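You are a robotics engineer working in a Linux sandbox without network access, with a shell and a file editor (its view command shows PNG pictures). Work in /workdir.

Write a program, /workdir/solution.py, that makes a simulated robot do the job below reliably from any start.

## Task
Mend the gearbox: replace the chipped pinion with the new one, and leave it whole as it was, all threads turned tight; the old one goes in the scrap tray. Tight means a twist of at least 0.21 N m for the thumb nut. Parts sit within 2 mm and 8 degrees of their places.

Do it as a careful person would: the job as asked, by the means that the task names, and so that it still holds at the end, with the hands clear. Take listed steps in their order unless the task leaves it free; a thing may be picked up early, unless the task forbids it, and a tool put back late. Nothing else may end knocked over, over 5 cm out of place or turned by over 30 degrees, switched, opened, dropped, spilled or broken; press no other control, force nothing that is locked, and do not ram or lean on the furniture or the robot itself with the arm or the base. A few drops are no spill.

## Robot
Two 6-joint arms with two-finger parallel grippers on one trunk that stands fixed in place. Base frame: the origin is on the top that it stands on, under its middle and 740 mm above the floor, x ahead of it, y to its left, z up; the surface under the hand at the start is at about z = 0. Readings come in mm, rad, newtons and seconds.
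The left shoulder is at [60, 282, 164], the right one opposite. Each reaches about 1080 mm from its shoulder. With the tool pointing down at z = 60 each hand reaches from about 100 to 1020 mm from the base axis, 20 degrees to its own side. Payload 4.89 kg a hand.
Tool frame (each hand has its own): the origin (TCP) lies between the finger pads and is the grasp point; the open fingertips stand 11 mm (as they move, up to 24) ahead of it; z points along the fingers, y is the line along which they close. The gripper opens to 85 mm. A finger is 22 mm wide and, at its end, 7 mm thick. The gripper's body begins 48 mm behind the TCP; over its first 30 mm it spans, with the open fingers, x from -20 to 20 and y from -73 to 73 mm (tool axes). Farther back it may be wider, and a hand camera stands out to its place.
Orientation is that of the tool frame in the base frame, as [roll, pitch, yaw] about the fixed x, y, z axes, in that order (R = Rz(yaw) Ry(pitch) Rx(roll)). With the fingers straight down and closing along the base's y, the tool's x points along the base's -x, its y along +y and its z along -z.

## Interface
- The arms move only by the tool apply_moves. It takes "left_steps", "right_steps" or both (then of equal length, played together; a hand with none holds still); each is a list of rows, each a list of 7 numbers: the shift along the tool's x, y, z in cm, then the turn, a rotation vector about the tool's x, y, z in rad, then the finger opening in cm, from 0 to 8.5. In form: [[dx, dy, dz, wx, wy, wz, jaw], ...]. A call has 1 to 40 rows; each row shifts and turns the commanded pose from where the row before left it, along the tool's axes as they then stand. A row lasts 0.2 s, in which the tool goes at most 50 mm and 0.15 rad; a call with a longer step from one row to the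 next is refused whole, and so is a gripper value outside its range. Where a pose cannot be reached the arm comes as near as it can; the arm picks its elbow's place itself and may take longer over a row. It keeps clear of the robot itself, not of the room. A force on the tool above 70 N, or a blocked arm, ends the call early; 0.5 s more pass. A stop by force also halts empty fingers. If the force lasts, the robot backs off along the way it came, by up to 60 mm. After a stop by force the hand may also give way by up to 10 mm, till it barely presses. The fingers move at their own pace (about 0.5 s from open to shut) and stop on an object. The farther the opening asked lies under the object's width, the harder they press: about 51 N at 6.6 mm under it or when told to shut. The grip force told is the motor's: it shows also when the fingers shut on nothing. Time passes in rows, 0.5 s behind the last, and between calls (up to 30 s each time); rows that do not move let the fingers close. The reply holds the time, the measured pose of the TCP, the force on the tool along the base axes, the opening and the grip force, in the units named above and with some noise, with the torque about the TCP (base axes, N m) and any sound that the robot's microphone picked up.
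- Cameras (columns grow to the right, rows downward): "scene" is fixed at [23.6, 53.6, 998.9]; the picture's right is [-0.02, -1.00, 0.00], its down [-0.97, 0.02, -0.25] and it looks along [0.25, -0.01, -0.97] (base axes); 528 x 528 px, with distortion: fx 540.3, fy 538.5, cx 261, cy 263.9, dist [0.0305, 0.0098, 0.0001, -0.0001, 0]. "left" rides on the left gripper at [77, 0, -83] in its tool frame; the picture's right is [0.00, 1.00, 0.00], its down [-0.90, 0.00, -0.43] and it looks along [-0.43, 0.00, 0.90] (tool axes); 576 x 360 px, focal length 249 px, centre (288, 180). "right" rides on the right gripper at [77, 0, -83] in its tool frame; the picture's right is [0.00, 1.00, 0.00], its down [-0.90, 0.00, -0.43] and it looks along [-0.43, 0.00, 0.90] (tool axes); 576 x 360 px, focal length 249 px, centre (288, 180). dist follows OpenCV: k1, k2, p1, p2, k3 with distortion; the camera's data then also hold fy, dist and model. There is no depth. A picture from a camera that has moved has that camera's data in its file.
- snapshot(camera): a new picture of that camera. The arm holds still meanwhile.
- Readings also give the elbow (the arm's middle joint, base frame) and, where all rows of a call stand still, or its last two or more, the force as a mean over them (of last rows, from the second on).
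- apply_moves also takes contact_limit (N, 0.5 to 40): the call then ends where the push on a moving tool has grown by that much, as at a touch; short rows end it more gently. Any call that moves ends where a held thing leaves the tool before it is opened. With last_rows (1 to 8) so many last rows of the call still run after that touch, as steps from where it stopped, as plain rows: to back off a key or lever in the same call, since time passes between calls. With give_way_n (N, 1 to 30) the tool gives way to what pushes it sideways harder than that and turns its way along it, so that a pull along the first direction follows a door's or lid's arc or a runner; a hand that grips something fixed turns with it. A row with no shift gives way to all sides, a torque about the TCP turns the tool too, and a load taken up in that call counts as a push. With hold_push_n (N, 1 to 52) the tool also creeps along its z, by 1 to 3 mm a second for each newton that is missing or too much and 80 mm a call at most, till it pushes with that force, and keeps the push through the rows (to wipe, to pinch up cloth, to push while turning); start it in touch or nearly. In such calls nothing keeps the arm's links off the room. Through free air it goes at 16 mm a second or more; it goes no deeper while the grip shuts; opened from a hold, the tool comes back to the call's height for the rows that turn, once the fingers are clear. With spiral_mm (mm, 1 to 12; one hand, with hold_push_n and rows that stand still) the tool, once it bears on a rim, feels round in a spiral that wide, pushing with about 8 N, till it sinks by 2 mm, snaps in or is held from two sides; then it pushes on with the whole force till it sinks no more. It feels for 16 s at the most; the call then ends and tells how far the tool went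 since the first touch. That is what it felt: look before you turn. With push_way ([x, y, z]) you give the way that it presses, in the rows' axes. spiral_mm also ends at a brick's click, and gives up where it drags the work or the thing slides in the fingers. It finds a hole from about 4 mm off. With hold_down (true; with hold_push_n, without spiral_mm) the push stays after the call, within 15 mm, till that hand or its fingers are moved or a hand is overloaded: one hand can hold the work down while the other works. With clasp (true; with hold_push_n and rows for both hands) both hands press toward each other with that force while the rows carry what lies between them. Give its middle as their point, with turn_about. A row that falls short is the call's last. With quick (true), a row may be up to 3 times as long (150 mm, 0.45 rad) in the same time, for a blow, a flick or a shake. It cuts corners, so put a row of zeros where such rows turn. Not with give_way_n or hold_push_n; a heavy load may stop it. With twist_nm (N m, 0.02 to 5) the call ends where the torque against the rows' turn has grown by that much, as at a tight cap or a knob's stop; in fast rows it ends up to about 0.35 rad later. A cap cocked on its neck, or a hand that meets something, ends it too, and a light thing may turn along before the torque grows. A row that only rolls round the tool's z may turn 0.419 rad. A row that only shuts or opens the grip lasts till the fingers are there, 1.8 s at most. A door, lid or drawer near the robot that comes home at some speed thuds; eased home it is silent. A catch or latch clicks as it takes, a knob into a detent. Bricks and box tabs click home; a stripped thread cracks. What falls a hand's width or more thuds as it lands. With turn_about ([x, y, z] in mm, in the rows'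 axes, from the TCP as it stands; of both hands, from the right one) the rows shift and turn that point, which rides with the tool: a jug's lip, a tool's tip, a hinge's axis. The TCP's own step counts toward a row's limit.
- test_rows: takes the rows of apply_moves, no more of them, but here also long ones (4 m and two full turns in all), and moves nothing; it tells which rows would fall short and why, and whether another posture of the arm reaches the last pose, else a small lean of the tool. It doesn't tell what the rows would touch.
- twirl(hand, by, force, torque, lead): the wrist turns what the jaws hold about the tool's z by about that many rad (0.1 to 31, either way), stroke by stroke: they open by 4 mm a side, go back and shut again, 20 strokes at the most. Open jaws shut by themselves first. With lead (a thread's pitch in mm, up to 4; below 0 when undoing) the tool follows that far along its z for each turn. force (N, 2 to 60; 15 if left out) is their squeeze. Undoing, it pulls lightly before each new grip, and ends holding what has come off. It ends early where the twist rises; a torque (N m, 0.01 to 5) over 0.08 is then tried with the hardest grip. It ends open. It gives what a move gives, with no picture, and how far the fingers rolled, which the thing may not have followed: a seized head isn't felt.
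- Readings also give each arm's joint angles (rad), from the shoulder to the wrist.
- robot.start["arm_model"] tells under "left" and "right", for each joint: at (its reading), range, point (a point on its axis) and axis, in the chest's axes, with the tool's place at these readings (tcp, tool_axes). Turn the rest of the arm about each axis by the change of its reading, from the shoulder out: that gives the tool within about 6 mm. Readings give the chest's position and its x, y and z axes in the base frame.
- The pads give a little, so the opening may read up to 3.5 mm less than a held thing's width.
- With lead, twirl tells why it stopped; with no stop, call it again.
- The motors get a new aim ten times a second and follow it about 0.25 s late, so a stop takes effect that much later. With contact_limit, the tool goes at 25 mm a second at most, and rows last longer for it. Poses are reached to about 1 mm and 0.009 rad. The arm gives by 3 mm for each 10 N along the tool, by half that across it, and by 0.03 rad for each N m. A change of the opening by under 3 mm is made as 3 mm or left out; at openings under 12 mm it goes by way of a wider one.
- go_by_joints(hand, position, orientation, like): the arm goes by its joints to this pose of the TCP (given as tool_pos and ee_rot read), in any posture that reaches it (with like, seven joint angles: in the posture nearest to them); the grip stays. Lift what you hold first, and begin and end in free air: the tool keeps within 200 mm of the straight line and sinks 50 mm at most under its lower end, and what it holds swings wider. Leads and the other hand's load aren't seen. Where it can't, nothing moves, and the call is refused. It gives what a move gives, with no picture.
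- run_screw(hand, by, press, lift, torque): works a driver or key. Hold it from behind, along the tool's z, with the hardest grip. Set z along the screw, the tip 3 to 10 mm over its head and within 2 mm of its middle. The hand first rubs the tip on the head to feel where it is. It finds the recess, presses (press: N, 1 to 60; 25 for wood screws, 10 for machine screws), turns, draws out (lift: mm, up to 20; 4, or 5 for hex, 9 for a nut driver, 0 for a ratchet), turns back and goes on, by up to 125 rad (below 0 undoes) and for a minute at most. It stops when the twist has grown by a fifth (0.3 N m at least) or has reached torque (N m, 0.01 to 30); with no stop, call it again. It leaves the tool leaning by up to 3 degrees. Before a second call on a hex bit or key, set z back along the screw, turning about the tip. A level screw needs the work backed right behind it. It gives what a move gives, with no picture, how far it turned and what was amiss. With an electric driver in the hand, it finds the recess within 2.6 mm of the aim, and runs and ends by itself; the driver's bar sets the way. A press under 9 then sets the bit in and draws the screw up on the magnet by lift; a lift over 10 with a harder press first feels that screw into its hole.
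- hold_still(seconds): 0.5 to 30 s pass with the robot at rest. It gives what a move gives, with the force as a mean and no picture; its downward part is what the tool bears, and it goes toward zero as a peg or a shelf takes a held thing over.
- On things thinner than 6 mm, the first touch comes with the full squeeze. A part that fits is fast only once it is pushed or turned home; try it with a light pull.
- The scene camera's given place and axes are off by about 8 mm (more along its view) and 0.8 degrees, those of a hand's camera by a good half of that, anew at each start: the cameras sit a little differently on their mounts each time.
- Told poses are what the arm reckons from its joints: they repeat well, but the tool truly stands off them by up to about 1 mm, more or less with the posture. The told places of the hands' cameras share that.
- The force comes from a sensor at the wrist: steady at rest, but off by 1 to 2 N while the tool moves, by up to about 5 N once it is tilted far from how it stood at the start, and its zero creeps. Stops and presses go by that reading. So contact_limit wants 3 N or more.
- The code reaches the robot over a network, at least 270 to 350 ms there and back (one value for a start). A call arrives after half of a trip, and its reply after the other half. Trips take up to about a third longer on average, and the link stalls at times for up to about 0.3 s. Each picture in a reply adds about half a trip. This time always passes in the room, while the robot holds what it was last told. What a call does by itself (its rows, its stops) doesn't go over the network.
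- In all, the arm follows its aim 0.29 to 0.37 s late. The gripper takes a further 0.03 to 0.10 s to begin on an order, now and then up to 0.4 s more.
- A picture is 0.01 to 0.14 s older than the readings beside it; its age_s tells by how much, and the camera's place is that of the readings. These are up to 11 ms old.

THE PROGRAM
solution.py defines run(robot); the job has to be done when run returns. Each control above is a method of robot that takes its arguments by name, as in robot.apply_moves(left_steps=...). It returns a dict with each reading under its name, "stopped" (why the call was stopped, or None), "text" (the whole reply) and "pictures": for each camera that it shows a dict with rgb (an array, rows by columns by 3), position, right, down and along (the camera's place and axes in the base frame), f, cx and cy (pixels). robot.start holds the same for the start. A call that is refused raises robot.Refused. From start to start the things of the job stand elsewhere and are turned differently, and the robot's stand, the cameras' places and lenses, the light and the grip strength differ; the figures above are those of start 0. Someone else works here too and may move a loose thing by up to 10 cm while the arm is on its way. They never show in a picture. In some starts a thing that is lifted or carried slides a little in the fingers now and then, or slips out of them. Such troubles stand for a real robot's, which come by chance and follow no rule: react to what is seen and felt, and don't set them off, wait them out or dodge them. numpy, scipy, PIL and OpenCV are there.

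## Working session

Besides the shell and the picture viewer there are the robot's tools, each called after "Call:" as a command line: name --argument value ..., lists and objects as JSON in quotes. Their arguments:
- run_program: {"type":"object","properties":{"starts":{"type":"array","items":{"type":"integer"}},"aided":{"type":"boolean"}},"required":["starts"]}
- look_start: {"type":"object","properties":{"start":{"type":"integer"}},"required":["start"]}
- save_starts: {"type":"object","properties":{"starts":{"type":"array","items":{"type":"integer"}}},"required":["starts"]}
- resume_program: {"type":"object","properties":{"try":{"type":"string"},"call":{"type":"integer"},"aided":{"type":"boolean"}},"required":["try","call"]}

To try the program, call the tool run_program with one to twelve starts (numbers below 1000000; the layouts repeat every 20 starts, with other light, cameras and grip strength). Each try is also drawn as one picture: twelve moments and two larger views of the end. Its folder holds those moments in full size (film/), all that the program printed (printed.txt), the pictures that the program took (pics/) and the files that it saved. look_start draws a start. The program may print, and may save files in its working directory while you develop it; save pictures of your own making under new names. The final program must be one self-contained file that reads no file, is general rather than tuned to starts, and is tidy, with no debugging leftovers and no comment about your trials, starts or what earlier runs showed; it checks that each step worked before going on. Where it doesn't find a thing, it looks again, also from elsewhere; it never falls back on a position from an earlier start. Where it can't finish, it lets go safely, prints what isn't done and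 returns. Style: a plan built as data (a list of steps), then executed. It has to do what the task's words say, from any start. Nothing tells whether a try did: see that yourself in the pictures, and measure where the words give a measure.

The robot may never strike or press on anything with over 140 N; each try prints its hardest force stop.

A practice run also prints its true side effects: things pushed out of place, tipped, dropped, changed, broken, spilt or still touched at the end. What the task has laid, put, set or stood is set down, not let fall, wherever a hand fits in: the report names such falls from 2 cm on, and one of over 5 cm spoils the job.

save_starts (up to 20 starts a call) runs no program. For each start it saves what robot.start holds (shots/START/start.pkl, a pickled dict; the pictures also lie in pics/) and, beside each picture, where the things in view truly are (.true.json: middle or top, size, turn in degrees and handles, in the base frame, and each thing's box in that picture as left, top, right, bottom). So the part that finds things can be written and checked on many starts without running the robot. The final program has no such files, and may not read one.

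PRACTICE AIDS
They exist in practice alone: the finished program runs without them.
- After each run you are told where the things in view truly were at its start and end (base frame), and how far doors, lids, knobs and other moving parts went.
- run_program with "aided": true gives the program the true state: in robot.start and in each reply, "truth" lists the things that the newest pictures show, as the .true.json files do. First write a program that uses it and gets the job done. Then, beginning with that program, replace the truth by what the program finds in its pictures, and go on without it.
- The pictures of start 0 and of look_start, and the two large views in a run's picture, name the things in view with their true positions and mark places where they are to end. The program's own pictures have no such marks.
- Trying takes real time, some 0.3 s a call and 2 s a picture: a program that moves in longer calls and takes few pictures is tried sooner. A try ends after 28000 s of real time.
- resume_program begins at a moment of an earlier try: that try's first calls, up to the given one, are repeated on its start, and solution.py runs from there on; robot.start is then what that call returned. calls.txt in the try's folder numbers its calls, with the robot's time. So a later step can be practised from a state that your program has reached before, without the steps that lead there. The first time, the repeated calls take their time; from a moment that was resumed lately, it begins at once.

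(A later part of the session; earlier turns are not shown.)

View /workdir/runs/039_start12/film.png

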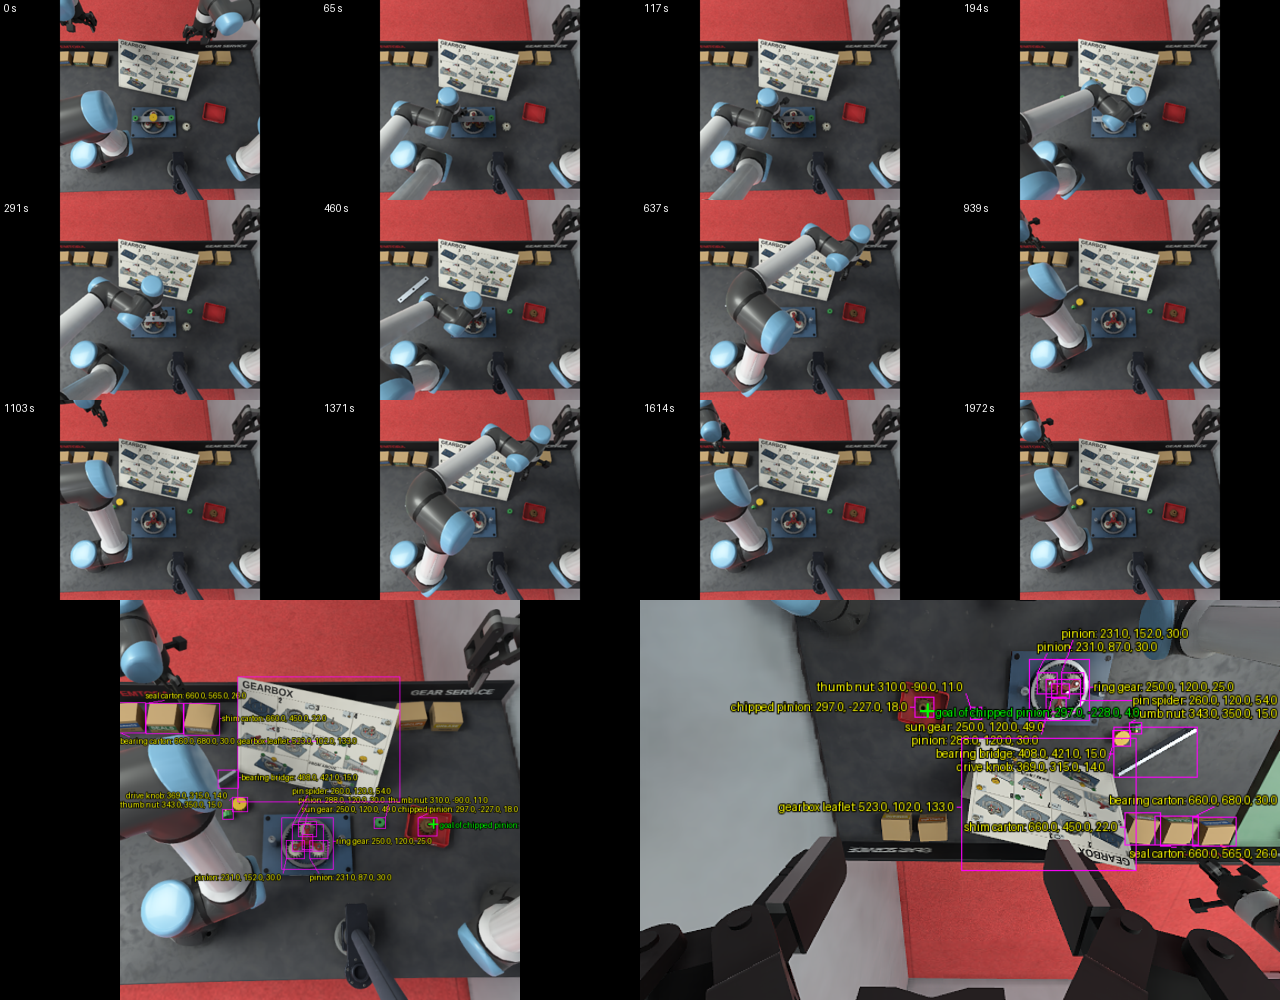

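View /workdir/runs/039_start8/film.png

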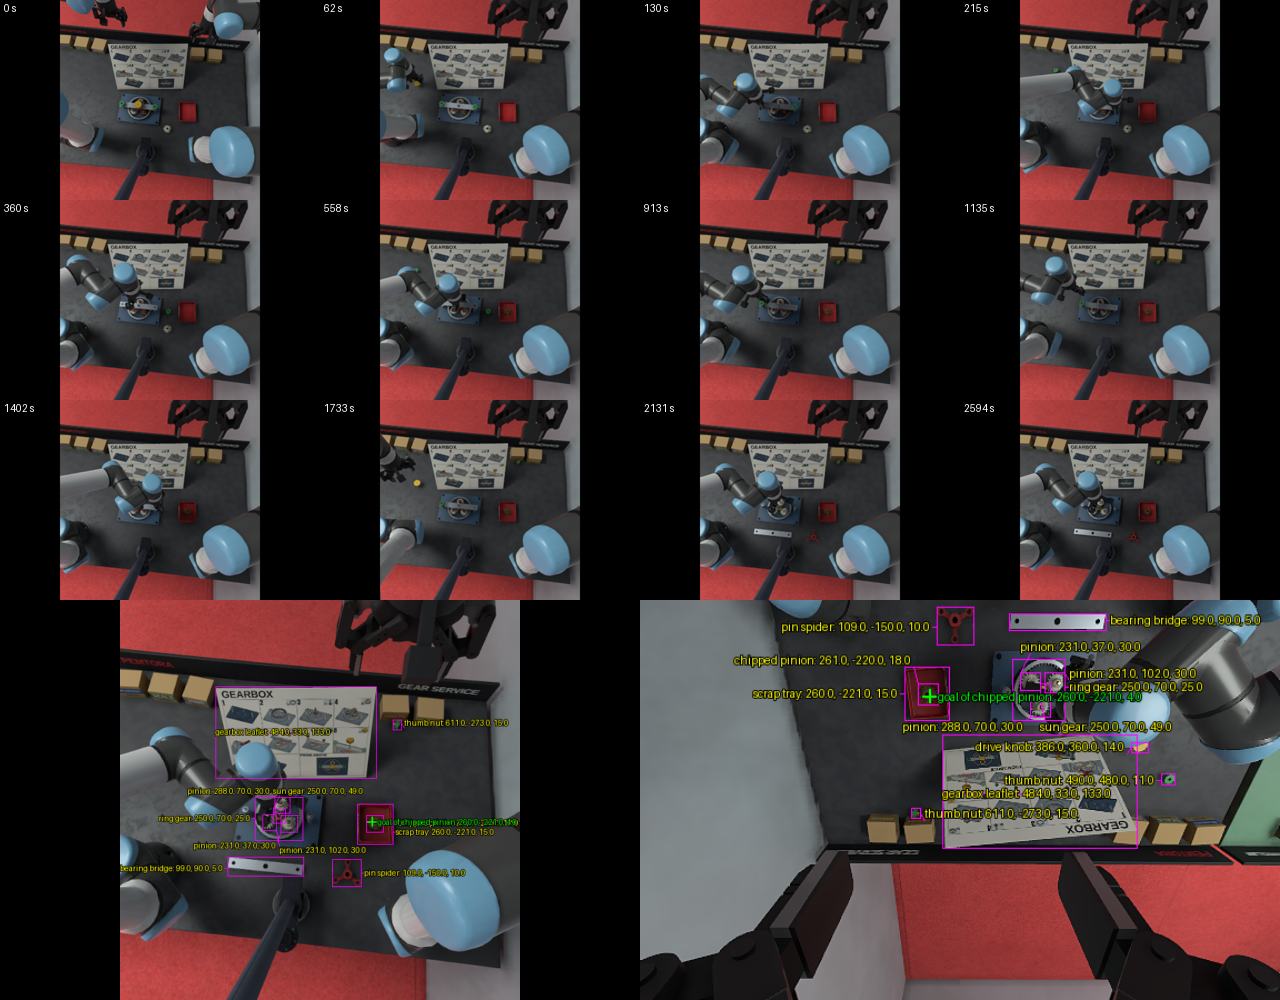

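```bash
cd /workdir/dev; sed -n 228,385p ../runs/039_start12/log.txt | cut -c1-230 | grep -v "look look_from"
```

```text
  #185 t462 play<release<put_in n5  (250.9 119.6 106.8 y-0.2 t0.2) F [0.6 0.3 0.2] T-0.03 w40.9 g0 
  #186 look is_home
    = measure_on_axis spider True (250.5 119.8 44.6 y0.2 t0.0) mid [250.5 119.8  54.6]  score 0.75 TRUE [260.0, 120.0, 54.0] y-90.0 t0
STEP put the bridge back t462
  #188 t468 play<move<approach n18  (460.3 480.4 56.5 y-44.8 t0.2) F [-0.2  0.4  0.7] T0.00 w43.7 g0 
  #189 look locate
    = locate bridge True (460.2 480.1 0.5 y45.2 t0.0) mid [460.2 480.1   5.5]  score 0.94 TRUE [460.0, 480.0, 5.0] y-45.0 t0
  #190 t471 play<move<seize n9 {'contact_limit': 5} (460.4 479.9 25.4 y-44.8 t0.3) F [0.4 0.6 0.7] T-0.01 w43.7 g0 
  #191 t473 play<seize<g n1  (460.3 479.9 25.4 y-44.8 t0.3) F [0.5 0.7 0.7] T0.00 w30.1 g45 
    = seize bridge None (460.2 480.1 0.5 y45.2 t0.0) mid [460.2 480.1   5.5] grasp (-0.3 -0.0 -24.9 y90.0 t0.3) score None TRUE [460.0, 480.0, 5.0] y-45.0 t0
  #192 look pick
    = pick bridge None (460.2 480.0 0.5 y45.2 t0.0) mid [460.2 480.    5.5] grasp (-0.2 -0.1 -24.9 y90.0 t0.3) score [0.94] TRUE [460.0, 480.0, 5.0] y-45.0 t0
  #193 t477 play<move<present n23  (393.0 365.1 71.0 y-58.8 t0.2) F [-0.1  0.4  1.1] T-0.01 w0.0 g31 stopped in row 10 (left hand): the held thing left the tool; the commanded pose is now the measured one
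!!!! Could not put the bridge back: the bridge has slipped out of the fingers.
  #194 t478 let_go<carry_out<carry_out n1  (392.9 365.0 70.9 y-58.8 t0.1) F [0.2 0.5 1.3] T-0.02 w9.9 g0 
  #195 t480 move<let_go<carry_out n4  (392.9 365.1 150.2 y-58.8 t0.2) F [0.2 0.8 0.3] T-0.01 w9.9 g0 
  #197 t483 move<look_from<look_at n8  (392.6 365.0 212.9 y-105.8 t0.2) F [0.9 1.1 0.4] T-0.01 w84.9 g0 
  #200 t488 move<look_from<look_at n17  (392.9 364.9 212.4 y13.8 t0.2) F [-0.3 -0.5  0.8] T-0.02 w84.9 g0 
  #203 t493 move<look_from<look_at n18  (392.7 364.8 213.3 y134.0 t0.1) F [0.5 0.9 1. ] T-0.01 w84.9 g0 
    = measure_on_axis bridge False (393.0 365.1 0.0 y0.0 t0.0) mid [393.  365.1   5. ]  score 0.38 TRUE [408.0, 421.0, 15.0] y-53.0 t90
    = examine bridge False (393.0 365.1 0.0 y0.0 t0.0) mid [393.  365.1   5. ]  score 0.47 TRUE [408.0, 421.0, 15.0] y-53.0 t90
  #206 t509 move<look_from<look_at n29  (392.9 364.5 259.6 y-75.8 t0.2) F [0.4 0.6 0.1] T-0.01 w84.9 g0 
  #209 t515 move<look_from<look_at n17  (720.5 386.8 243.2 y-111.3 t0.1) F [ 0.2 -0.1  1.5] T0.01 w84.9 g0 
  #212 t521 move<look_from<look_at n22  (720.9 386.6 271.4 y8.7 t0.1) F [1.  0.2 0.9] T0.01 w84.9 g0 
  #215 t526 move<look_from<look_at n18  (720.6 386.1 302.3 y129.0 t0.1) F [0.6 0.6 0. ] T-0.03 w84.9 g0 
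    = measure_on_axis bridge False (393.0 365.1 0.0 y0.0 t0.0) mid [393.  365.1   5. ]  score 0.0 TRUE [408.0, 421.0, 15.0] y-53.0 t90
    = examine bridge False (393.0 365.1 0.0 y0.0 t0.0) mid [393.  365.1   5. ]  score 0.22 TRUE [408.0, 421.0, 15.0] y-53.0 t90
  #218 t543 move<look_from<look_at n13  (392.6 365.5 259.5 y103.9 t0.2) F [ 1.   0.4 -0.5] T-0.02 w84.9 g0 
  #221 t551 move<look_from<look_at n28  (417.7 432.8 212.8 y-95.7 t0.5) F [-0.1  0.7  1. ] T-0.01 w84.9 g0 
  #224 t556 move<look_from<look_at n17  (417.2 433.2 213.1 y24.1 t0.3) F [0.8 0.  0.3] T-0.03 w84.9 g0 
  #227 t561 move<look_from<look_at n17  (418.0 432.8 212.5 y144.4 t0.2) F [0.2 0.1 0. ] T-0.02 w84.9 g0 
    = measure_on_axis bridge True (237.7 120.9 79.1 y-9.6 t0.0) mid [237.7 120.9  84.1]  score 0.56 TRUE [408.0, 421.0, 15.0] y-53.0 t90
    = examine bridge True (237.7 120.9 79.1 y-9.6 t0.0) mid [237.7 120.9  84.1]  score 0.56 TRUE [408.0, 421.0, 15.0] y-53.0 t90
  #230 t567 play<move<stand_up n13  (242.1 152.6 135.2 y80.4 t0.1) F [0.8 0.9 0.6] T0.00 w38.1 g0 
  #231 t570 play<move<seize n9 {'contact_limit': 5} (242.9 151.5 102.9 y80.5 t0.1) F [0.6 0.2 1.2] T0.01 w38.1 g0 
  #232 t571 play<seize<g n1  (242.9 151.5 102.8 y80.0 t0.1) F [0.4 0.3 0.9] T0.00 w0.0 g34 
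!!!! Could not put the bridge back: the fingers have not got the bridge.
  #233 t572 let_go<carry_out<carry_out n1  (242.9 151.5 102.8 y80.0 t0.1) F [0.4 0.4 0.8] T0.01 w9.9 g0 
  #234 t574 move<let_go<carry_out n3  (242.8 151.7 150.5 y80.0 t0.0) F [1.1 1.1 0.1] T-0.01 w9.9 g0 
  #236 t582 move<look_from<look_at n33  (238.1 120.4 212.4 y-156.3 t0.2) F [-0.2  1.2  0.9] T-0.01 w85.2 g0 
  #239 t587 move<look_from<look_at n17  (237.4 120.8 213.0 y-36.5 t0.1) F [0.6 0.7 0. ] T-0.01 w85.2 g0 
  #242 t592 move<look_from<look_at n17  (237.5 120.9 212.3 y83.2 t0.1) F [0.7 0.9 0.1] T-0.01 w85.2 g0 
    = measure_on_axis bridge False (237.7 120.9 79.1 y-9.6 t0.0) mid [237.7 120.9  84.1]  score 0.17 TRUE [408.0, 421.0, 15.0] y-53.0 t90
    = examine bridge False (237.7 120.9 79.1 y-9.6 t0.0) mid [237.7 120.9  84.1]  score 0.44 TRUE [408.0, 421.0, 15.0] y-53.0 t90
  #245 t611 move<look_from<look_at n29  (237.1 120.9 260.6 y-126.3 t0.1) F [-0.2 -0.1  0.6] T-0.03 w85.2 g0 
  #248 t616 move<look_from<look_at n13  (459.4 -140.0 224.4 y-163.3 t0.1) F [-0.2  1.1  1. ] T-0.01 w85.2 g0 
  #251 t622 move<look_from<look_at n18  (459.0 -139.3 268.4 y-43.1 t0.3) F [0.7 0.3 0.5] T-0.01 w85.2 g0 
  #254 t627 move<look_from<look_at n17  (459.3 -139.6 214.8 y76.5 t0.4) F [0.3 0.5 0. ] T-0.02 w85.2 g0 
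    = measure_on_axis bridge False (237.7 120.9 79.1 y-9.6 t0.0) mid [237.7 120.9  84.1]  score 0.31 TRUE [408.0, 421.0, 15.0] y-53.0 t90
    = examine bridge False (237.7 120.9 79.1 y-9.6 t0.0) mid [237.7 120.9  84.1]  score 0.31 TRUE [408.0, 421.0, 15.0] y-53.0 t90
  #257 t641 move<look_from<look_at n15  (237.0 120.4 260.8 y53.3 t0.2) F [0.5 0.3 0.6] T-0.02 w85.2 g0 
  #260 t649 move<look_from<look_at n28  (558.7 344.0 292.6 y-113.2 t0.2) F [0.1 0.1 0.8] T0.00 w85.2 g0 
  #263 t654 move<look_from<look_at n17  (559.7 342.3 261.6 y6.8 t0.2) F [ 0.7 -0.3  0.4] T-0.03 w85.2 g0 
  #266 t660 move<look_from<look_at n19  (560.0 342.1 225.2 y126.4 t0.1) F [0.4 0.5 0.8] T0.00 w85.2 g0 
    = measure_on_axis bridge False (237.7 120.9 79.1 y-9.6 t0.0) mid [237.7 120.9  84.1]  score 0.39 TRUE [408.0, 421.0, 15.0] y-53.0 t90
    = examine bridge False (237.7 120.9 79.1 y-9.6 t0.0) mid [237.7 120.9  84.1]  score 0.39 TRUE [408.0, 421.0, 15.0] y-53.0 t90
  #269 t674 move<look_from<look_at n31  (431.5 445.3 213.3 y-95.1 t0.3) F [0.  0.9 0.2] T-0.02 w85.2 g0 
  #272 t680 move<look_from<look_at n18  (431.6 445.4 212.4 y25.1 t0.5) F [ 0.8  0.6 -0.4] T0.00 w85.2 g0 
  #275 t685 move<look_from<look_at n17  (432.4 445.0 213.0 y144.9 t0.2) F [0.8 0.2 0. ] T-0.02 w85.2 g0 
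    = measure_on_axis bridge False (237.7 120.9 79.1 y-9.6 t0.0) mid [237.7 120.9  84.1]  score 0.4 TRUE [408.0, 421.0, 15.0] y-53.0 t90
    = examine bridge False (237.7 120.9 79.1 y-9.6 t0.0) mid [237.7 120.9  84.1]  score 0.43 TRUE [408.0, 421.0, 15.0] y-53.0 t90
  #278 t701 move<look_from<look_at n38  (250.2 119.7 260.5 y-125.7 t0.0) F [ 0.7 -0.3  0.2] T-0.01 w85.2 g0 
  #281 t709 move<look_from<look_at n26  (250.2 119.3 260.5 y54.7 t0.3) F [ 0.4  0.9 -0.2] T-0.03 w85.2 g0 
  #283 t714 move<look_from<<genexpr> n14  (399.6 470.4 320.8 y0.1 t0.1) F [0.8 0.  0.5] T-0.01 w85.2 g0 
  #286 t723 move<look_from<look_at n30  (719.8 387.6 244.1 y-111.0 t0.4) F [0.8 0.  0.9] T0.01 w85.2 g0 
  #289 t729 move<look_from<look_at n22  (719.8 388.3 272.2 y8.7 t0.3) F [0.1 0.6 0.3] T0.01 w85.2 g0 
  #292 t735 move<look_from<look_at n18  (719.8 387.9 302.2 y129.3 t0.1) F [ 0.9 -0.2  0. ] T-0.01 w85.2 g0 
    = measure_on_axis bridge False (237.7 120.9 79.1 y-9.6 t0.0) mid [237.7 120.9  84.1]  score 0.0 TRUE [408.0, 421.0, 15.0] y-53.0 t90
    = examine bridge False (237.7 120.9 79.1 y-9.6 t0.0) mid [237.7 120.9  84.1]  score 0.21 TRUE [408.0, 421.0, 15.0] y-53.0 t90
  #294 t752 move<look_from<<genexpr> n19  (259.3 131.3 358.7 y-0.1 t0.3) F [0.7 0.1 0. ] T0.00 w85.2 g0 
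  #296 t757 move<look_from<<genexpr> n10  (229.6 -99.9 281.0 y-0.0 t0.3) F [1.5 0.4 0.4] T-0.01 w85.2 g0 
  #299 t764 move<look_from<look_at n23  (237.2 79.7 212.8 y-161.9 t0.2) F [ 0.5 -0.1 -0.9] T-0.02 w85.2 g0 
  #302 t770 move<look_from<look_at n17  (237.2 79.8 212.7 y-41.9 t0.2) F [0.4 0.  0.5] T0.00 w85.2 g0 
  #305 t775 move<look_from<look_at n17  (237.3 79.9 212.7 y77.8 t0.1) F [ 1.2 -0.2 -1.1] T-0.02 w85.2 g0 
    = measure_on_axis bridge False (237.7 120.9 79.1 y-9.6 t0.0) mid [237.7 120.9  84.1]  score 0.15 TRUE [408.0, 421.0, 15.0] y-53.0 t90
    = examine bridge False (237.7 120.9 79.1 y-9.6 t0.0) mid [237.7 120.9  84.1]  score 0.54 TRUE [408.0, 421.0, 15.0] y-53.0 t90
  #308 t797 move<look_from<look_at n34  (182.2 109.7 212.8 y-164.8 t0.3) F [1.6 0.7 1.2] T-0.01 w85.2 g0 
  #311 t802 move<look_from<look_at n18  (181.9 110.1 213.2 y-44.6 t0.1) F [ 0.2  0.2 -0.2] T-0.02 w85.2 g0 
  #314 t807 move<look_from<look_at n17  (182.1 110.1 212.3 y75.0 t0.3) F [ 0.3 -0.3 -0.4] T-0.01 w85.2 g0 
    = measure_on_axis bridge False (237.7 120.9 79.1 y-9.6 t0.0) mid [237.7 120.9  84.1]  score 0.14 TRUE [408.0, 421.0, 15.0] y-53.0 t90
    = examine bridge False (237.7 120.9 79.1 y-9.6 t0.0) mid [237.7 120.9  84.1]  score 0.24 TRUE [408.0, 421.0, 15.0] y-53.0 t90
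  #316 t822 move<look_from<<genexpr> n11  (170.1 30.0 259.8 y0.1 t0.2) F [ 0.3 -0.2 -0.3] T0.00 w85.2 g0 
  #319 t830 move<look_from<look_at n24  (270.3 15.3 213.7 y-165.6 t0.3) F [ 0.1 -0.3  0.9] T0.00 w85.2 g0 
  #322 t835 move<look_from<look_at n18  (269.9 14.7 212.8 y-45.3 t0.1) F [ 0.1 -0.4  0.6] T-0.01 w85.2 g0 
  #325 t840 move<look_from<look_at n17  (269.8 14.7 213.1 y74.5 t0.1) F [0.  0.5 0.1] T-0.01 w85.2 g0 
    = measure_on_axis bridge False (237.7 120.9 79.1 y-9.6 t0.0) mid [237.7 120.9  84.1]  score 0.19 TRUE [408.0, 421.0, 15.0] y-53.0 t90
    = examine bridge False (237.7 120.9 79.1 y-9.6 t0.0) mid [237.7 120.9  84.1]  score 0.32 TRUE [408.0, 421.0, 15.0] y-53.0 t90
  #327 t855 move<look_from<<genexpr> n20  (400.8 -200.2 329.0 y-39.9 t0.4) F [-0.1  0.6  1.1] T-0.01 w85.2 g0 
  #329 t862 move<look_from<<genexpr> n19  (299.0 299.6 328.9 y40.2 t0.5) F [ 0.4 -0.6  1.4] T0.00 w85.2 g0 
  #331 t870 move<look_from<<genexpr> n32  (249.3 -149.3 278.6 y-90.2 t0.6) F [0.5 0.9 1. ] T-0.01 w85.2 g0 
  #333 t878 move<look_from<<genexpr> n26  (398.4 561.0 316.1 y90.3 t0.4) F [ 0.4 -0.8  0.8] T-0.01 w85.2 g0 
  #336 t886 move<look_from<look_at n27  (630.9 482.7 213.3 y-100.4 t0.2) F [0.7 0.6 1.2] T0.00 w85.2 g0 
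  #339 t892 move<look_from<look_at n18  (630.8 483.3 213.1 y19.9 t0.5) F [1.6 0.1 0.3] T0.01 w85.2 g0 
  #342 t897 move<look_from<look_at n17  (630.6 483.1 212.0 y139.9 t0.3) F [ 0.5 -0.7  1. ] T-0.01 w85.2 g0 
    = measure_on_axis bridge False (237.7 120.9 79.1 y-9.6 t0.0) mid [237.7 120.9  84.1]  score 0.0 TRUE [408.0, 421.0, 15.0] y-53.0 t90
    = examine bridge False (237.7 120.9 79.1 y-9.6 t0.0) mid [237.7 120.9  84.1]  score 0.32 TRUE [408.0, 421.0, 15.0] y-53.0 t90
  #345 t917 move<look_from<look_at n33  (629.0 543.2 213.2 y-94.2 t0.2) F [ 0.8 -0.3  0.5] T-0.03 w85.2 g0 
  #348 t922 move<look_from<look_at n17  (628.5 543.7 212.8 y25.5 t0.2) F [1.5 0.1 0.1] T-0.01 w85.2 g0 
  #351 t927 move<look_from<look_at n18  (628.5 543.8 212.6 y145.5 t0.2) F [ 0.6 -0.2  0.1] T-0.01 w85.2 g0 
    = measure_on_axis bridge False (237.7 120.9 79.1 y-9.6 t0.0) mid [237.7 120.9  84.1]  score 0.0 TRUE [408.0, 421.0, 15.0] y-53.0 t90
    = examine bridge False (237.7 120.9 79.1 y-9.6 t0.0) mid [237.7 120.9  84.1]  score 0.32 TRUE [408.0, 421.0, 15.0] y-53.0 t90
!!!! Could not put the bridge back: the bridge is not to be seen.
  #353 t938 let_go<carry_out<carry_out n1  (628.5 543.8 212.5 y145.5 t0.1) F [0.6 0.2 0.5] T-0.01 w85.2 g0 
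  #354 t940 move<let_go<carry_out n1  (628.5 543.8 212.5 y145.5 t0.1) F [0.7 0.2 0.6] T-0.01 w85.2 g0 
  #356 t949 move<look_from<look_at n40  (246.3 131.6 212.3 y-149.5 t0.3) F [1.1 0.7 1.5] T0.00 w85.2 g0 
```

```bash
cd /workdir/dev; cat src/20_shapes.py src/30_vision.py
```

```text
# ---------------------------------------------------------------------------------------------------------------------
# The things of the job, each in its own frame: the origin in the middle of its foot, z up.

@dataclass
class Rim:
    """An edge on the foot (z = 0) or on a face that looks up; the colour channel reads higher inside it."""
    outline: np.ndarray
    z: float
    channel: str


@dataclass
class Grip:
    """How a standing thing is taken: the width between the pads, the TCP's height over the foot, and the yaws."""
    width: float
    height: float
    yaws: range = range(0, 360, 15)


@dataclass
class Pinch:
    """How a fallen thing can be taken: the width between the pads, points midway between them, and the hand's turns."""
    width: float
    centres: list
    yaws: range = range(0, 360, 15)
    pitches: range = range(-180, 180, 10)
    roll: float = 0.0
    depths: tuple = (10, 5)

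    def tools(self, depth):
        """The hand's poses with the fingertips so far past those points, and the pads on them or a little aside."""
        hands = [hand_at(aside, 0, fingertip(self.width) - depth) for aside in (0, 6, -6)]
        turns = [pose(yaw=yaw) @ pose(about_x=self.roll) @ pose(about_y=pitch) @ hand
                 for yaw in self.yaws for pitch in self.pitches for hand in hands]
        return [pose(*centre) @ turn for centre in self.centres for turn in turns]


@dataclass(eq=False)
class Shape:
    """A union of convex solids, the first of them its foot.

    It looks the same again after a turn by its period. Let go at a tilt under the first of its rests, it falls onto its
    foot; at the other tilts it stays. Walls stand in for the solids as obstacles, and a blank in a first, coarse fit.
    """
    channel: str
    period: float
    solids: list
    rims: list = field(default_factory=list)
    grip: Grip = None
    pinches: list = None
    rests: tuple = (10, 180)
    outlined: bool = True
    foot_channel: str = None
    walls: list = None
    blank: object = None

    def __post_init__(self):
        self.corners = np.vstack(self.solids)
        self.height, self.radius = self.corners[:, 2].max(), np.linalg.norm(self.corners[:, :2], axis=1).max()
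        self.middle = np.array([0, 0, self.height / 2])
        hull = cv2.convexHull(self.corners[:, :2].astype(np.float32))[:, 0]
        outline = along_outline(hull, np.linalg.norm(np.roll(hull, -1, 0) - hull, axis=1), 8.0)[0]
        self.cloud = prism(np.vstack([outline, outline / 2, [[0, 0]]]), 0, self.height)

    @property
    def round(self):
        return self.period <= 30

    @property
    def flip(self):
        """The half turn that stands it on its head and leaves its widest part in place."""
        heights = self.corners[np.linalg.norm(self.corners[:, :2], axis=1) > 0.9 * self.radius, 2]
        return pose(z=heights.min() + heights.max(), about_x=180)

    def lowest(self, placed):
        return apply(placed, self.corners)[:, 2].min()


def hole(radius, z, centre=(0, 0), channel='dark'):
    return Rim(circle(radius, centre, 20), z, channel)


def pinches(diameter, heights, length, neck, neck_heights):
    """For a round thing: across its widest part at these heights, by its end faces, or from the end of its neck."""
    along = 0 if neck_heights[0] > length / 2 else 180
    return [Pinch(diameter, [(0, 0, z) for z in heights]),
            Pinch(length, [(0, 0, length / 2)], range(0, 360, 180), roll=90, depths=(10, 5, 0)),
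            Pinch(neck, [(0, 0, z) for z in neck_heights], pitches=range(along - 10, along + 11, 10), depths=(5,))]


def pinion(channel, rims):
    flanks = [[19, -2.1], [22.3, -2], [24.8, -0.8], [24.8, 0.8], [22.3, 2], [19, 2.1]]
    tooth = np.vstack([prism(flanks, 2.5, 12.5), prism([[19, 0], [24.7, 0]], 0, 14)])
    hub, rims = prism(circle(11), 14, 28), [*rims, hole(5, 0)]
    return Shape(channel, 20, [prism(circle(19.3), 0, 14), hub, *repeated(tooth, 18)], rims, Grip(21.5, 39.5),
                 pinches(49, (3, 7.5, 12), 28, 21.5, (22, 25.5)), (48, 136, 180),
                 blank=Shape(channel, 20, [prism(circle(23), 1, 13), hub], rims))


PIN_CIRCLE, POST_DISTANCE = 37.5, 95.0
POSTS = [(0, POST_DISTANCE), (0, -POST_DISTANCE)]
PINION_SEAT, SPIDER_SEAT, BRIDGE_SEAT, NUT_SEAT, KNOB_SEAT = 16.0, 44.0, 66.0, 76.0, 80.0
PIN_TOP, STUD_TOP, SHAFT_TOP, TRAY_FLOOR = 56.0, 90.0, 92.0, 4.0
THREAD_PITCH = 1.25

PLATE_OUTLINE = rectangle(88.2, 125.2)
PLATE = Shape('blue', 180, [prism(PLATE_OUTLINE, 0, 16)], [Rim(PLATE_OUTLINE, 16, 'blue')], outlined=False)
RING = repeated(prism([[57, -15.3], [75, -20.1], [75, 20.1], [57, 15.3]], 0, 34), 12)
HOUSING = [*PLATE.solids, *RING, prism(circle(60), 0, 30), prism(circle(6), 0, SHAFT_TOP),
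           *(prism(circle(11, post), 0, BRIDGE_SEAT) for post in POSTS),
           *(prism(circle(4, post), 0, STUD_TOP) for post in POSTS)]
PIN = prism(circle(4.5), 0, PIN_TOP - PINION_SEAT)
KNOB = Shape('yellow', 22.5, [prism(circle(11), 0, 12.5), *fluted(20.9, 19.5, 16, 12.5, 28)], [hole(2, 28), hole(5, 0)],
             Grip(41.5, 26), pinches(41.5, (13, 17, 21, 25), 28, 22, (4.5,)), (18, 47, 90, 180))
NUT = Shape('green', 30, [prism(circle(8), 0, 7.4), *fluted(14.9, 14, 12, 7.4, 21)],
            [hole(4.4, 21), hole(4.5, 0), hole(9, 0, channel='brown')],
            Grip(29.5, 26), pinches(29.5, (8, 12, 16, 20.5), 21, 16, (0,)), (18, 90, 180), foot_channel='brown')
BRIDGE = Shape('light', 180, [prism(rectangle(15, 110), 0, 10)],
               [Rim(rectangle(15.1, 110.1), 10, 'light'), hole(7.5, 10), *(hole(5.5, 10, post) for post in POSTS)],
               Grip(30, 24.5, range(90, 360, 180)),
               [Pinch(30, [(0, y, z) for y in (0, 25, -25, 50, -50) for z in (7, 11)],
                      range(90, 360, 180), range(-30, 31, 10))],
               outlined=False)
SPIDER = Shape('red', 120, [prism(circle(13.9), 0, 20), *repeated(prism(circle(9.1, (PIN_CIRCLE, 0), 20), 0, 6.5), 3),
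                            *repeated(prism(rectangle(12, 4.75, (20, 0)), 0.5, 6), 3)],
               [hole(6.6, 20), hole(6.6, 0)], Grip(28, 31, range(0, 360, 60)),
               [Pinch(28, [(0, 0, 17.5)], range(0, 360, 60), range(1)),
                *(Pinch(18.2, [(*heading(arm) * PIN_CIRCLE, z) for z in (3, 7)], range(arm, arm + 360, 180))
                  for arm in (0, 120, 240))],
               (68, 180))
PINION = pinion('cream', [hole(6.5, 28, channel='yellow'), hole(5, 28, channel='blue')])
CHIPPED = pinion('brown', [hole(5, 28)])
TRAY = Shape('red', 180, [np.vstack([at_height(rounded(59, 49, 7), 0), at_height(rounded(60, 50, 7), 30)])],
             walls=[prism(rectangle(60, 50), 0, TRAY_FLOOR), *repeated(prism(rectangle(3, 50, (57, 0)), 0, 30), 2),
                    *repeated(prism(rectangle(60, 3, (0, 47)), 0, 30), 2)])


# ---------------------------------------------------------------------------------------------------------------------
# Vision: shapes are fitted to the edges in the hand camera's pictures.

CHANNELS = {'yellow': (0.3, 0.7, -1.0), 'green': (-0.8, 1.0, -0.2), 'red': (1.0, -1.5, 0.5), 'blue': (-1.0, 0.0, 1.0),
            'brown': (1.0, 0.0, -1.0), 'cream': (1.0, 0.5, -0.8), 'light': (0.3, 0.4, 0.3), 'dark': (-0.3, -0.4, -0.3)}
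HUES = {'red': 0, 'brown': 29, 'yellow': 46, 'green': 127}
ON_BENCH = (30, 30, 0, 0, 0, 30)
LEVEL = (30, 30, 10, 0, 0, 30)
ANY_WAY = (10, 10, 10, 15, 15, 30)
ON_AXIS = (0.15, 0.15, 10, 0, 0, 10)
SLID = (0.1, 0.1, 8, 0, 0, 10)
TIPPED = (0.1, 0.1, 8, 0, 3, 10)


@dataclass
class Lens:
    """What is learnt about the hand camera: its error on the mount and its colour cast."""
    mount: np.ndarray = field(default_factory=lambda: np.eye(4))
    balance: np.ndarray = field(default_factory=lambda: np.ones(3))


class View:
    def __init__(self, picture, tool, opening, lens):
        self.tool, self.opening, self.lens = tool, opening, lens
        self.told = pose(*picture['position'])
        axes = np.transpose([picture['right'], picture['down'], picture['along']])
        self.told[:3, :3] = Rotation.from_matrix(axes).as_matrix()
        self.focal = np.array([picture['f'], picture.get('fy', picture['f'])])
        self.centre = np.array([picture['cx'], picture['cy']]) - 0.5
        rgb = np.asarray(picture['rgb'], np.float32)
        if picture.get('dist') is not None:
            matrix = np.vstack([np.c_[np.diag(self.focal), self.centre], [0, 0, 1]])
            rgb = cv2.undistort(rgb, matrix, np.array(picture['dist'], float))
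        self.rgb = cv2.GaussianBlur(rgb, (0, 0), 0.7)
        self.channels = {}

    @property
    def camera(self):
        return self.told @ self.lens.mount

    def channel(self, name):
        if name not in self.channels:
            self.channels[name] = self.rgb @ (self.lens.balance * CHANNELS[name]).astype(np.float32)
        return self.channels[name]

    def likeness(self, name):
        """How much each pixel looks like that colour, whatever the light on it."""
        if name not in HUES:
            return np.log(np.maximum(self.channel(name), 0) + 10)
        along, across = np.moveaxis(self.rgb * self.lens.balance @ heading(np.array([0, 120, 240]) - HUES[name]), -1, 0)
        return (np.maximum(along - 2 * np.abs(across), 0) / (self.channel('light') + 10)).astype(np.float32)

    def pixels(self, points, camera=None):
        local = apply(inverse(self.camera if camera is None else camera), points)
        return np.clip(local[..., :2] / np.maximum(local[..., 2:], 1), -4, 4) * self.focal + self.centre

    def sees(self, points):
        """Which points lie in the picture and not behind the fingers."""
        uv = self.pixels(points)
        seen = ((uv > 3) & (uv < np.array(self.rgb.shape[1::-1]) - 4)).all(-1)
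        eye = apply(inverse(self.tool), self.camera[:3, 3])
        rays = apply(inverse(self.tool), points) - eye + 1e-9
        for low, high in hand_boxes(self.opening)[:-1]:
            first, second = (low - 0.7 - eye) / rays, (high + 0.7 - eye) / rays
            enter, leave = np.minimum(first, second).max(-1), np.maximum(first, second).min(-1)
            seen &= (enter > leave) | (enter > 1.03) | (leave < 0)
        return seen


def sample(image, uv):
    uv = uv.astype(np.float32)
    return cv2.remap(image, uv[..., 0], uv[..., 1], cv2.INTER_LINEAR, borderMode=cv2.BORDER_REPLICATE)


def edge_points(corners, uv):
    """Points on a convex outline that the picture shows at uv, with its outward normals there."""
    sides = np.roll(uv, -1, 0) - uv
    normals = unit(sides[:, ::-1] * [1, -1])
    normals *= np.sign(((uv - uv.mean(0)) * normals).sum())
    points, side = along_outline(corners, np.linalg.norm(sides, axis=1), 3.0)
    return points, normals[side], (normals, (uv * normals).sum(1))


def expected_edges(shape, placed, view):
    """The shape's edges that this view should show: (points in the shape's frame, normals in the picture, channel)."""
    edges, hulls = [], []
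    if shape.outlined:
        for solid in shape.solids:
            uv = view.pixels(apply(placed, solid))
            order = cv2.convexHull(uv.astype(np.float32), returnPoints=False).ravel()
            hulls.append(edge_points(solid[order], uv[order]))
        points, normals = (np.vstack([hull[k] for hull in hulls]) for k in (0, 1))
        uv, free = view.pixels(apply(placed, points)), np.ones(len(points), bool)
        for (_, _, (faces, offsets)), gap in itertools.product(hulls, (0.3, 2.0)):
            free &= ((uv + gap * normals) @ faces.T > offsets).any(1)
        foot = (np.arange(len(points)) < len(hulls[0][0])) & bool(shape.foot_channel)
        edges += [(points[own], normals[own], channel)
                  for own, channel in ((free & ~foot, shape.channel), (free & foot, shape.foot_channel))]
    eye = apply(inverse(placed), view.camera[:3, 3])
    for rim in shape.rims:
        if unit(eye - [0, 0, rim.z])[2] * (1 if rim.z else -1) > 0.3:
            corners = at_height(rim.outline, rim.z)
            edges.append((*edge_points(corners, view.pixels(apply(placed, corners)))[:2], rim.channel))
    shown = [view.sees(apply(placed, points)) for points, _, _ in edges]
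    return [(points[seen], normals[seen], channel)
            for (points, normals, channel), seen in zip(edges, shown) if seen.any()]


def match_edges(shape, placed, view, reach):
    """For each expected edge point: the point, the normal, the nearest edge in the picture, and if that is sharp."""
    matches = [(np.zeros((0, 3)), np.zeros((0, 2)), np.zeros((0, 2)), np.zeros(0, bool))]
    steps = np.arange(-reach - 1, reach + 1.1, 0.5)
    for points, normals, channel in expected_edges(shape, placed, view):
        uv = view.pixels(apply(placed, points))
        profile = sample(view.channel(channel), uv[:, None] + steps[:, None] * normals[:, None])
        fall = profile[:, :-2] - profile[:, 2:]
        before, middle, after = fall[:, :-2], fall[:, 1:-1], fall[:, 2:]
        peaks = np.where((middle >= before) & (middle >= after), np.maximum(middle, 0), 0)
        best = np.arange(len(uv)), np.argmax(np.sqrt(peaks) * np.exp(-0.5 * (steps[2:-2] / reach) ** 2), 1)
        bend = np.minimum(before[best] - 2 * middle[best] + after[best], -1e-6)
        shift = steps[2:-2][best[1]] + 0.25 * np.clip((before[best] - after[best]) / bend, -1, 1)
        sharp = peaks[best] > max(2.5, 0.2 * np.median(peaks[best]))
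        matches.append((points, normals, uv + shift[:, None] * normals, sharp))
    return [np.concatenate(column) for column in zip(*matches)]


def solve(misses, values, spreads, scale):
    """Robust Gauss-Newton steps on the values that have a spread; the spread draws each toward zero."""
    values, spreads = np.array(values, float), np.array(spreads, float)
    free = np.flatnonzero(spreads)
    for _ in range(3):
        miss = misses(values)
        slopes = np.transpose([(misses(values + 0.01 * np.eye(len(values))[k]) - miss) / 0.01 for k in free])
        weighted = slopes.T / (1 + (miss / scale) ** 2)
        pull = 1 / spreads[free] ** 2
        step = np.linalg.solve(weighted @ slopes + np.diag(pull), weighted @ miss + pull * values[free])
        values[free] -= step / max(1, np.abs(step).max() / 15)
    return values


@dataclass
class Fit:
    placed: np.ndarray
    score: float


def closest(results):
    return max(results, key=lambda result: result.score)


def agreement(shape, placed, views):
    """The share of the expected edge points that the pictures bear out."""
    hits = total = 0
    for view in views:
        points, _, found, sharp = match_edges(shape, placed, view, 2)
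        hits += np.sum(sharp & (np.linalg.norm(view.pixels(apply(placed, points)) - found, axis=1) < 0.9))
        total += len(points)
    return hits / max(total, 25)


def fit(shape, guess, views, spreads=ON_BENCH, reaches=(8, 5, 3, 2, 2), pivot=None):
    """Shifts and turns the guess, in the pivot's frame and within the spreads, onto the edges in the pictures."""
    if pivot is None:
        pivot = pose(*apply(guess, shape.middle))
    values, relative = np.zeros(6), inverse(pivot) @ guess

    def moved(change):
        return pivot @ pose(*change) @ relative

    def misses(change):
        placed = moved(change)
        return np.concatenate([((view.pixels(apply(placed, points[sharp])) - found[sharp]) * normals[sharp]).sum(1)
                               for view, (points, normals, found, sharp) in zip(views, matches)])

    for reach in reaches:
        matches = [match_edges(shape, moved(values), view, reach) for view in views]
        values = solve(misses, values, spreads, scale=reach / 4)
    return Fit(moved(values), agreement(shape, moved(values), views))


def calibrate(views, frame, members):
    """Finds the camera's error on its mount and the gearbox's frame together, from views at several yaws."""
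    lens, values = views[0].lens, np.zeros(9)

    def placed(change):
        return frame @ pose(change[6], change[7], yaw=change[8])

    def misses(change):
        mount, box = pose(*change[:6]), placed(change)
        return np.concatenate([((view.pixels(apply(box @ seat, points[sharp]), view.told @ mount) - found[sharp])
                                * normals[sharp]).sum(1) for view, seat, (points, normals, found, sharp) in matches])

    for reach in (20, 14, 9, 5, 3, 2, 2):
        matches = [(view, seat, match_edges(shape, placed(values) @ seat, view, reach))
                   for view in views for shape, seat in members]
        values = solve(misses, values, (6, 6, 9, 1, 1, 1, 20, 20, 10), scale=reach / 4)
        lens.mount = pose(*values[:6])
    return placed(values)


def best_fit(shape, guess, views, spreads=ON_BENCH, reaches=(8, 5, 3, 2, 2)):
    """As fit, for any turn of a toothed or fluted thing; of equal turns it gives the one nearest to the guess."""
    shares = (0, 0.25, -0.25, 0.5) if shape.round else (0,)
    best = closest(fit(shape, guess @ pose(yaw=share * shape.period), views, spreads, reaches) for share in shares)
    turned = yaw_of(inverse(guess) @ best.placed)
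    return Fit(best.placed @ pose(yaw=wrap(turned, shape.period) - turned), best.score)


def first_good(results, merit, enough):
    """The first of the results that has merit enough, or else the best."""
    seen = []
    for result in results:
        seen.append(result)
        if merit(result) > enough:
            break
    return max(seen, key=merit)


def draw_solids(canvas, solids, to_pixels, value):
    for solid in solids:
        hull = cv2.convexHull(np.round(to_pixels(solid) * 8).astype(np.int32))
        cv2.fillConvexPoly(canvas, hull, value, shift=3)
    return canvas


def disc(radius):
    return cv2.getStructuringElement(cv2.MORPH_ELLIPSE, (2 * radius + 1, 2 * radius + 1))


def mean_under(mask, layer):
    return cv2.filter2D(layer, -1, mask / mask.sum(), borderType=cv2.BORDER_CONSTANT)


def likely_places(shape, views, near, span, levels=(0,), count=5):
    """Where within the span a patch of the shape's colour and outline stands out from what is round it, best first."""
    cell, half = 2.5, int(shape.radius / 2.5) + 7
    steps = np.arange(-span, span + 1, cell)
    yaws = [0.0] if shape.round else np.arange(0, min(shape.period, 180), min(10, 400 / shape.radius))
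    best, where = np.zeros((len(steps),) * 2, np.float32), np.zeros((len(steps), len(steps), 2))
    for z in levels:
        grid = np.stack(np.broadcast_arrays(near[0] + steps, near[1] + steps[:, None], z + 0.6 * shape.height), -1)
        shown = [view.sees(grid).astype(np.float32) / len(views) for view in views]
        image = sum(sample(view.likeness(shape.channel), view.pixels(grid)) * seen for view, seen in zip(views, shown))
        for yaw in yaws:
            inside = draw_solids(np.zeros((2 * half + 1,) * 2, np.float32), shape.solids,
                                 lambda solid: apply(pose(yaw=yaw), solid)[:, :2] / cell + half, 1.0)
            around = cv2.dilate(inside, disc(6)) - cv2.dilate(inside, disc(2))
            inner, within = mean_under(inside, image), mean_under(inside, sum(shown))
            outer, beside = mean_under(around, image), mean_under(around, sum(shown))
            contrast = (inner / (within + 0.01) - outer / (beside + 0.01)) * np.sqrt(np.maximum(within * beside, 0))
            where[contrast > best] = z, yaw
            best = np.maximum(best, contrast)
    peaks = np.argwhere((best == cv2.dilate(best, disc(8))) & (best > max(0.08, 0.25 * best.max())))
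    peaks = sorted(map(tuple, peaks), key=lambda peak: -best[peak])[:count]
    return [pose(near[0] + steps[column], near[1] + steps[row], where[row, column, 0], yaw=where[row, column, 1])
            for row, column in peaks]


def attitudes(shape):
    """Turns about the middle, spread over all the ways that the shape may lie."""
    if shape is TRAY:
        return [pose()]
    if shape is BRIDGE:
        return [pose(about_x=slope) @ pose(about_y=roll)
                for slope in (0, 12, -12, 24, -24) for roll in (0, 25, -25, 90)]
    rings = {0: 1, 25: 6, 50: 10, 90: 12, 133: 10, 155: 6, 180: 1}
    spins = (0, 30, 60, 90) if shape is SPIDER else (0,)
    return [pose(yaw=way) @ pose(about_y=tilt) @ pose(yaw=spin - way) for tilt, count in rings.items()
            for way in np.arange(count) * 360 / count for spin in spins]


def fits_any_way(shape, guess, views):
    """The best few fits near the guess, whichever way up the thing lies; teeth are left out at first."""
    middle = pose(z=0.6 * shape.height)
    results = [Fit(guess @ middle @ turn @ inverse(middle), 0) for turn in attitudes(shape)]
    for reaches, kept in (((7, 4), 12), ((4, 3, 2), 6)):
        results = [fit(shape.blank or shape, result.placed, views, ANY_WAY, reaches) for result in results]
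        results = sorted(results, key=lambda result: -result.score)[:kept]
    guesses = [result.placed for result in results] + [results[0].placed @ shape.flip] * shape.round
    return [best_fit(shape, placed, views, ANY_WAY, (3, 2, 2)) for placed in guesses]


def bare_bench(view):
    """The pixels that show grey, smooth and not paper-bright."""
    light = view.channel('light')
    colour = np.max([np.abs(view.channel(name)) for name in ('red', 'green', 'blue')], 0)
    slope = cv2.morphologyEx(cv2.GaussianBlur(np.log(light + 15), (0, 0), 0.8), cv2.MORPH_GRADIENT, disc(1))
    smooth = ((colour < 0.15 * light + 4) & (slope < 0.14)).astype(np.uint8)
    count, labels, stats, _ = cv2.connectedComponentsWithStats(smooth, connectivity=4)
    large = [k for k in range(1, count) if stats[k, cv2.CC_STAT_AREA] > 4000]
    level = np.median(light[smooth > 0])
    bare = np.isin(labels, [k for k in large if np.median(light[labels == k]) < 1.7 * level])
    return cv2.morphologyEx(bare.astype(np.uint8), cv2.MORPH_CLOSE, disc(2))


def colour_balance(views):
    rgb = np.concatenate([view.rgb[:len(view.rgb) // 2:4, ::4].reshape(-1, 3) for view in views])
    cast = np.median(rgb / (rgb.mean(1, keepdims=True) + 1), 0)
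    return cast.mean() / cast


def gearbox_in(view, near):
    """The gearbox's frame, roughly: where a knob stands midway between two nuts."""
    for knob in likely_places(KNOB, [view], near, 400, [KNOB_SEAT]):
        nuts = [nut[:2, 3] for nut in likely_places(NUT, [view], knob[:2, 3], 130, [NUT_SEAT])]
        for first, second in itertools.combinations(nuts, 2):
            (x, y), middle = first - second, (first + second) / 2
            if abs(np.hypot(x, y) - 2 * POST_DISTANCE) < 15 and np.linalg.norm(middle - knob[:2, 3]) < 15:
                return pose(*middle, yaw=wrap(np.degrees(np.arctan2(y, x)) - 90, 180))
    return None
```

```bash
cd /workdir/dev; cat off.py; ls ../runs/039_start12/ | head -80; cat t42.py | head -60
```

```text
# offline Job from a saved state, with a robot that reaches everything
exec(open('/workdir/dev/main.py').read())
import pickle,glob,time,sys
np.set_printoptions(suppress=True,precision=1,linewidth=200)
SHAPES={'knob':KNOB,'left nut':NUT,'right nut':NUT,'bridge':BRIDGE,'spider':SPIDER,'new pinion':PINION,'chipped pinion':CHIPPED,'tray':TRAY}
def desc(T): return '%.1f %.1f %.1f y%.1f t%.1f'%(*T[:3,3],yaw_of(T),tilt_of(T))
class Stop(Exception): pass
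def job_at(run,n):
    f=[f for f in sorted(glob.glob(f'/workdir/runs/{run}/s[0-9]*.pkl')) if int(f[-7:-4])<=n][-1]; s=pickle.load(open(f,'rb'))
    class R: start={'arm_model':s['model'],'chest position':np.array([0,0,164.]),'text':''}
    for h in('left','right'): R.start.update({h+'_tool_pos':[330,100,200],h+'_ee_rot':[np.pi,0,np.pi],h+'_force':[0,0,0],h+'_gripper_width':85,h+'_finger_force':0})
    j=Job(R); j.frame,j.fixed,j.pins=s['frame'],s['fixed'],s['pins']; j.bench.bare,j.bench.clutter=s['bare'],s['clutter'].astype(np.float32); j.lens.mount,j.lens.balance=s['mount'],s['balance']
    for k,p in s['parts'].items(): j.parts[k]=Part(shape=SHAPES.get(k,PINION),**p)
    j.arm.reaches=lambda w:True
    return j
def lying(S,c,tilt,way=0,spin=0):
    T=pose(yaw=way)@pose(about_y=tilt)@pose(yaw=spin); T=raised(T,-S.lowest(T)); return pose(*(np.array(c[:2])-apply(T,S.middle)[:2]))@T
def plan(j,p):
    out=[]; j.move=lambda *a,**k:True; j.play=lambda *a,**k:True
    def seize(part,tool,width): j.held,part.grasp,part.width=part,inverse(tool)@part.placed,width; j.arm.tool=j.arm.aim=tool; out.append('w%.0f lean%+.0f tip %s'%(width,lean_of(tool)*np.sign(tool[2,0]),apply(inverse(part.placed)@tool,[0,0,fingertip(width)])))
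    def set_down(placed): t=placed@inverse(j.held.grasp); out.append('-> tilt %.0f lean%+.0f fall %.1f at %s'%(tilt_of(placed),lean_of(t)*np.sign(t[2,0]),j.held.shape.lowest(placed),placed[:2,3])); j.held=None
    j.seize,j.set_down=seize,set_down; j.drag_clear=lambda part:out.append('DRAG'); t0=time.time()
    try: j.stand_up(p)
    except Trouble as e: out.append(str(e)); j.held=None
    return ' '.join(out)+' %.1fs'%(time.time()-t0)
calls.txt
film
film.png
log.txt
pics
printed.txt
s000.pkl
s001.pkl
s016.pkl
s027.pkl
s065.pkl
s084.pkl
s114.pkl
s118.pkl
s148.pkl
s150.pkl
s164.pkl
s175.pkl
s186.pkl
solution.py
v003.pkl
v005.pkl
v007.pkl
v010.pkl
v012.pkl
v014.pkl
v016.pkl
v020.pkl
v024.pkl
v027.pkl
v031.pkl
v047.pkl
v050.pkl
v053.pkl
v057.pkl
v062.pkl
v065.pkl
v070.pkl
v081.pkl
v084.pkl
v088.pkl
v097.pkl
v100.pkl
v103.pkl
v107.pkl
v111.pkl
v114.pkl
v116.pkl
v118.pkl
v122.pkl
v131.pkl
v134.pkl
v137.pkl
v141.pkl
v145.pkl
v148.pkl
v150.pkl
v154.pkl
v158.pkl
v159.pkl
v164.pkl
v167.pkl
v170.pkl
v172.pkl
v175.pkl
v178.pkl
v181.pkl
v183.pkl
v186.pkl
v189.pkl
v192.pkl
v198.pkl
v201.pkl
v204.pkl
v207.pkl
v210.pkl
v213.pkl
v216.pkl
v219.pkl
v222.pkl
exec(open('/workdir/dev/off.py').read())
from multiprocessing import Pool
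NAMES={'knob':'drive knob','left nut':'thumb nut','right nut':'thumb nut','bridge':'bearing bridge','spider':'pin spider','new pinion':'pinion','chipped pinion':'chipped pinion'}
def cases(run):
    looks=[]; out=[]
    for l in open(f'/workdir/runs/{run}/log.txt'):
        m=re.match(r'  #(\d+) look (\w+)',l)
        if m and m[2] in('look_from','look_at'): looks.append(int(m[1]))
        m=re.match(r'    = examine (.*?) (True|False) \((.*?)\).*score (\S+)',l)
        if m and m[1] in NAMES: out.append((run,looks[-3:],m[1],m[2],m[3],m[4]))
    return out
def load(run,n):
    d=pickle.load(open(f'/workdir/runs/{run}/v{n:03d}.pkl','rb')); return d,View(dict(d['pic'],rgb=cv2.imdecode(d['jpg'],1)),d['tool'],d['w'],Lens(d['mount'],d['balance']))
def one(c):
    run,ns,name,ok,res,score=c; D,views=zip(*(load(run,n) for n in ns)); d=D[-1]; seat=d['parts'][name][1]
    if seat is None or np.linalg.norm(views[0].tool[:2,3]-seat[:2,3])>110: return
    S=SHAPES[name]; entry={'knob':92,'bridge':92,'spider':92}.get(name,90 if 'nut' in name else 56)
    k=fit_on_axis(Part(name,S,seat,seat,entry),views)
    T=[t for x in D for t in x['truth'] or [] if t['name']==NAMES[name] and 'centre' in t]
    c0=apply(seat,[0,0,0]); t=min(T,key=lambda t:np.linalg.norm(np.array(t['centre'][:2])-c0[:2]),default=None)
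    off=None if t is None else round(float(np.linalg.norm(np.array(t['centre'][:2])-c0[:2])))
    return name,run,ns[0],round(k.score,2),round(k.placed[2,3]-seat[2,3]),'| true off',off,t and t['tilt'],t and round(t['centre'][2]-seat[2,3]-S.height/2),'| was',ok,res.split()[-1],score
if __name__=='__main__':
    runs=[r[14:] for p in ('021','022','024','026','030','038') for r in sorted(glob.glob(f'/workdir/runs/{p}_start*'))]
    C=[c for r in runs for c in cases(r)]; print(len(C))
    with Pool(2) as p: R=[r for r in p.map(one,C,4) if r]
    for r in sorted(R,key=lambda r:(r[0].split()[-1],-r[3])):
        if r[3]>.25 and r[3]<.8 or (r[6] is not None and r[6]<4 and r[3]<.8) or (r[3]>=.8 and (r[6] is None or r[6]>(11 if r[0]=='spider' else 3) or r[7]>5)): print(*r)
```

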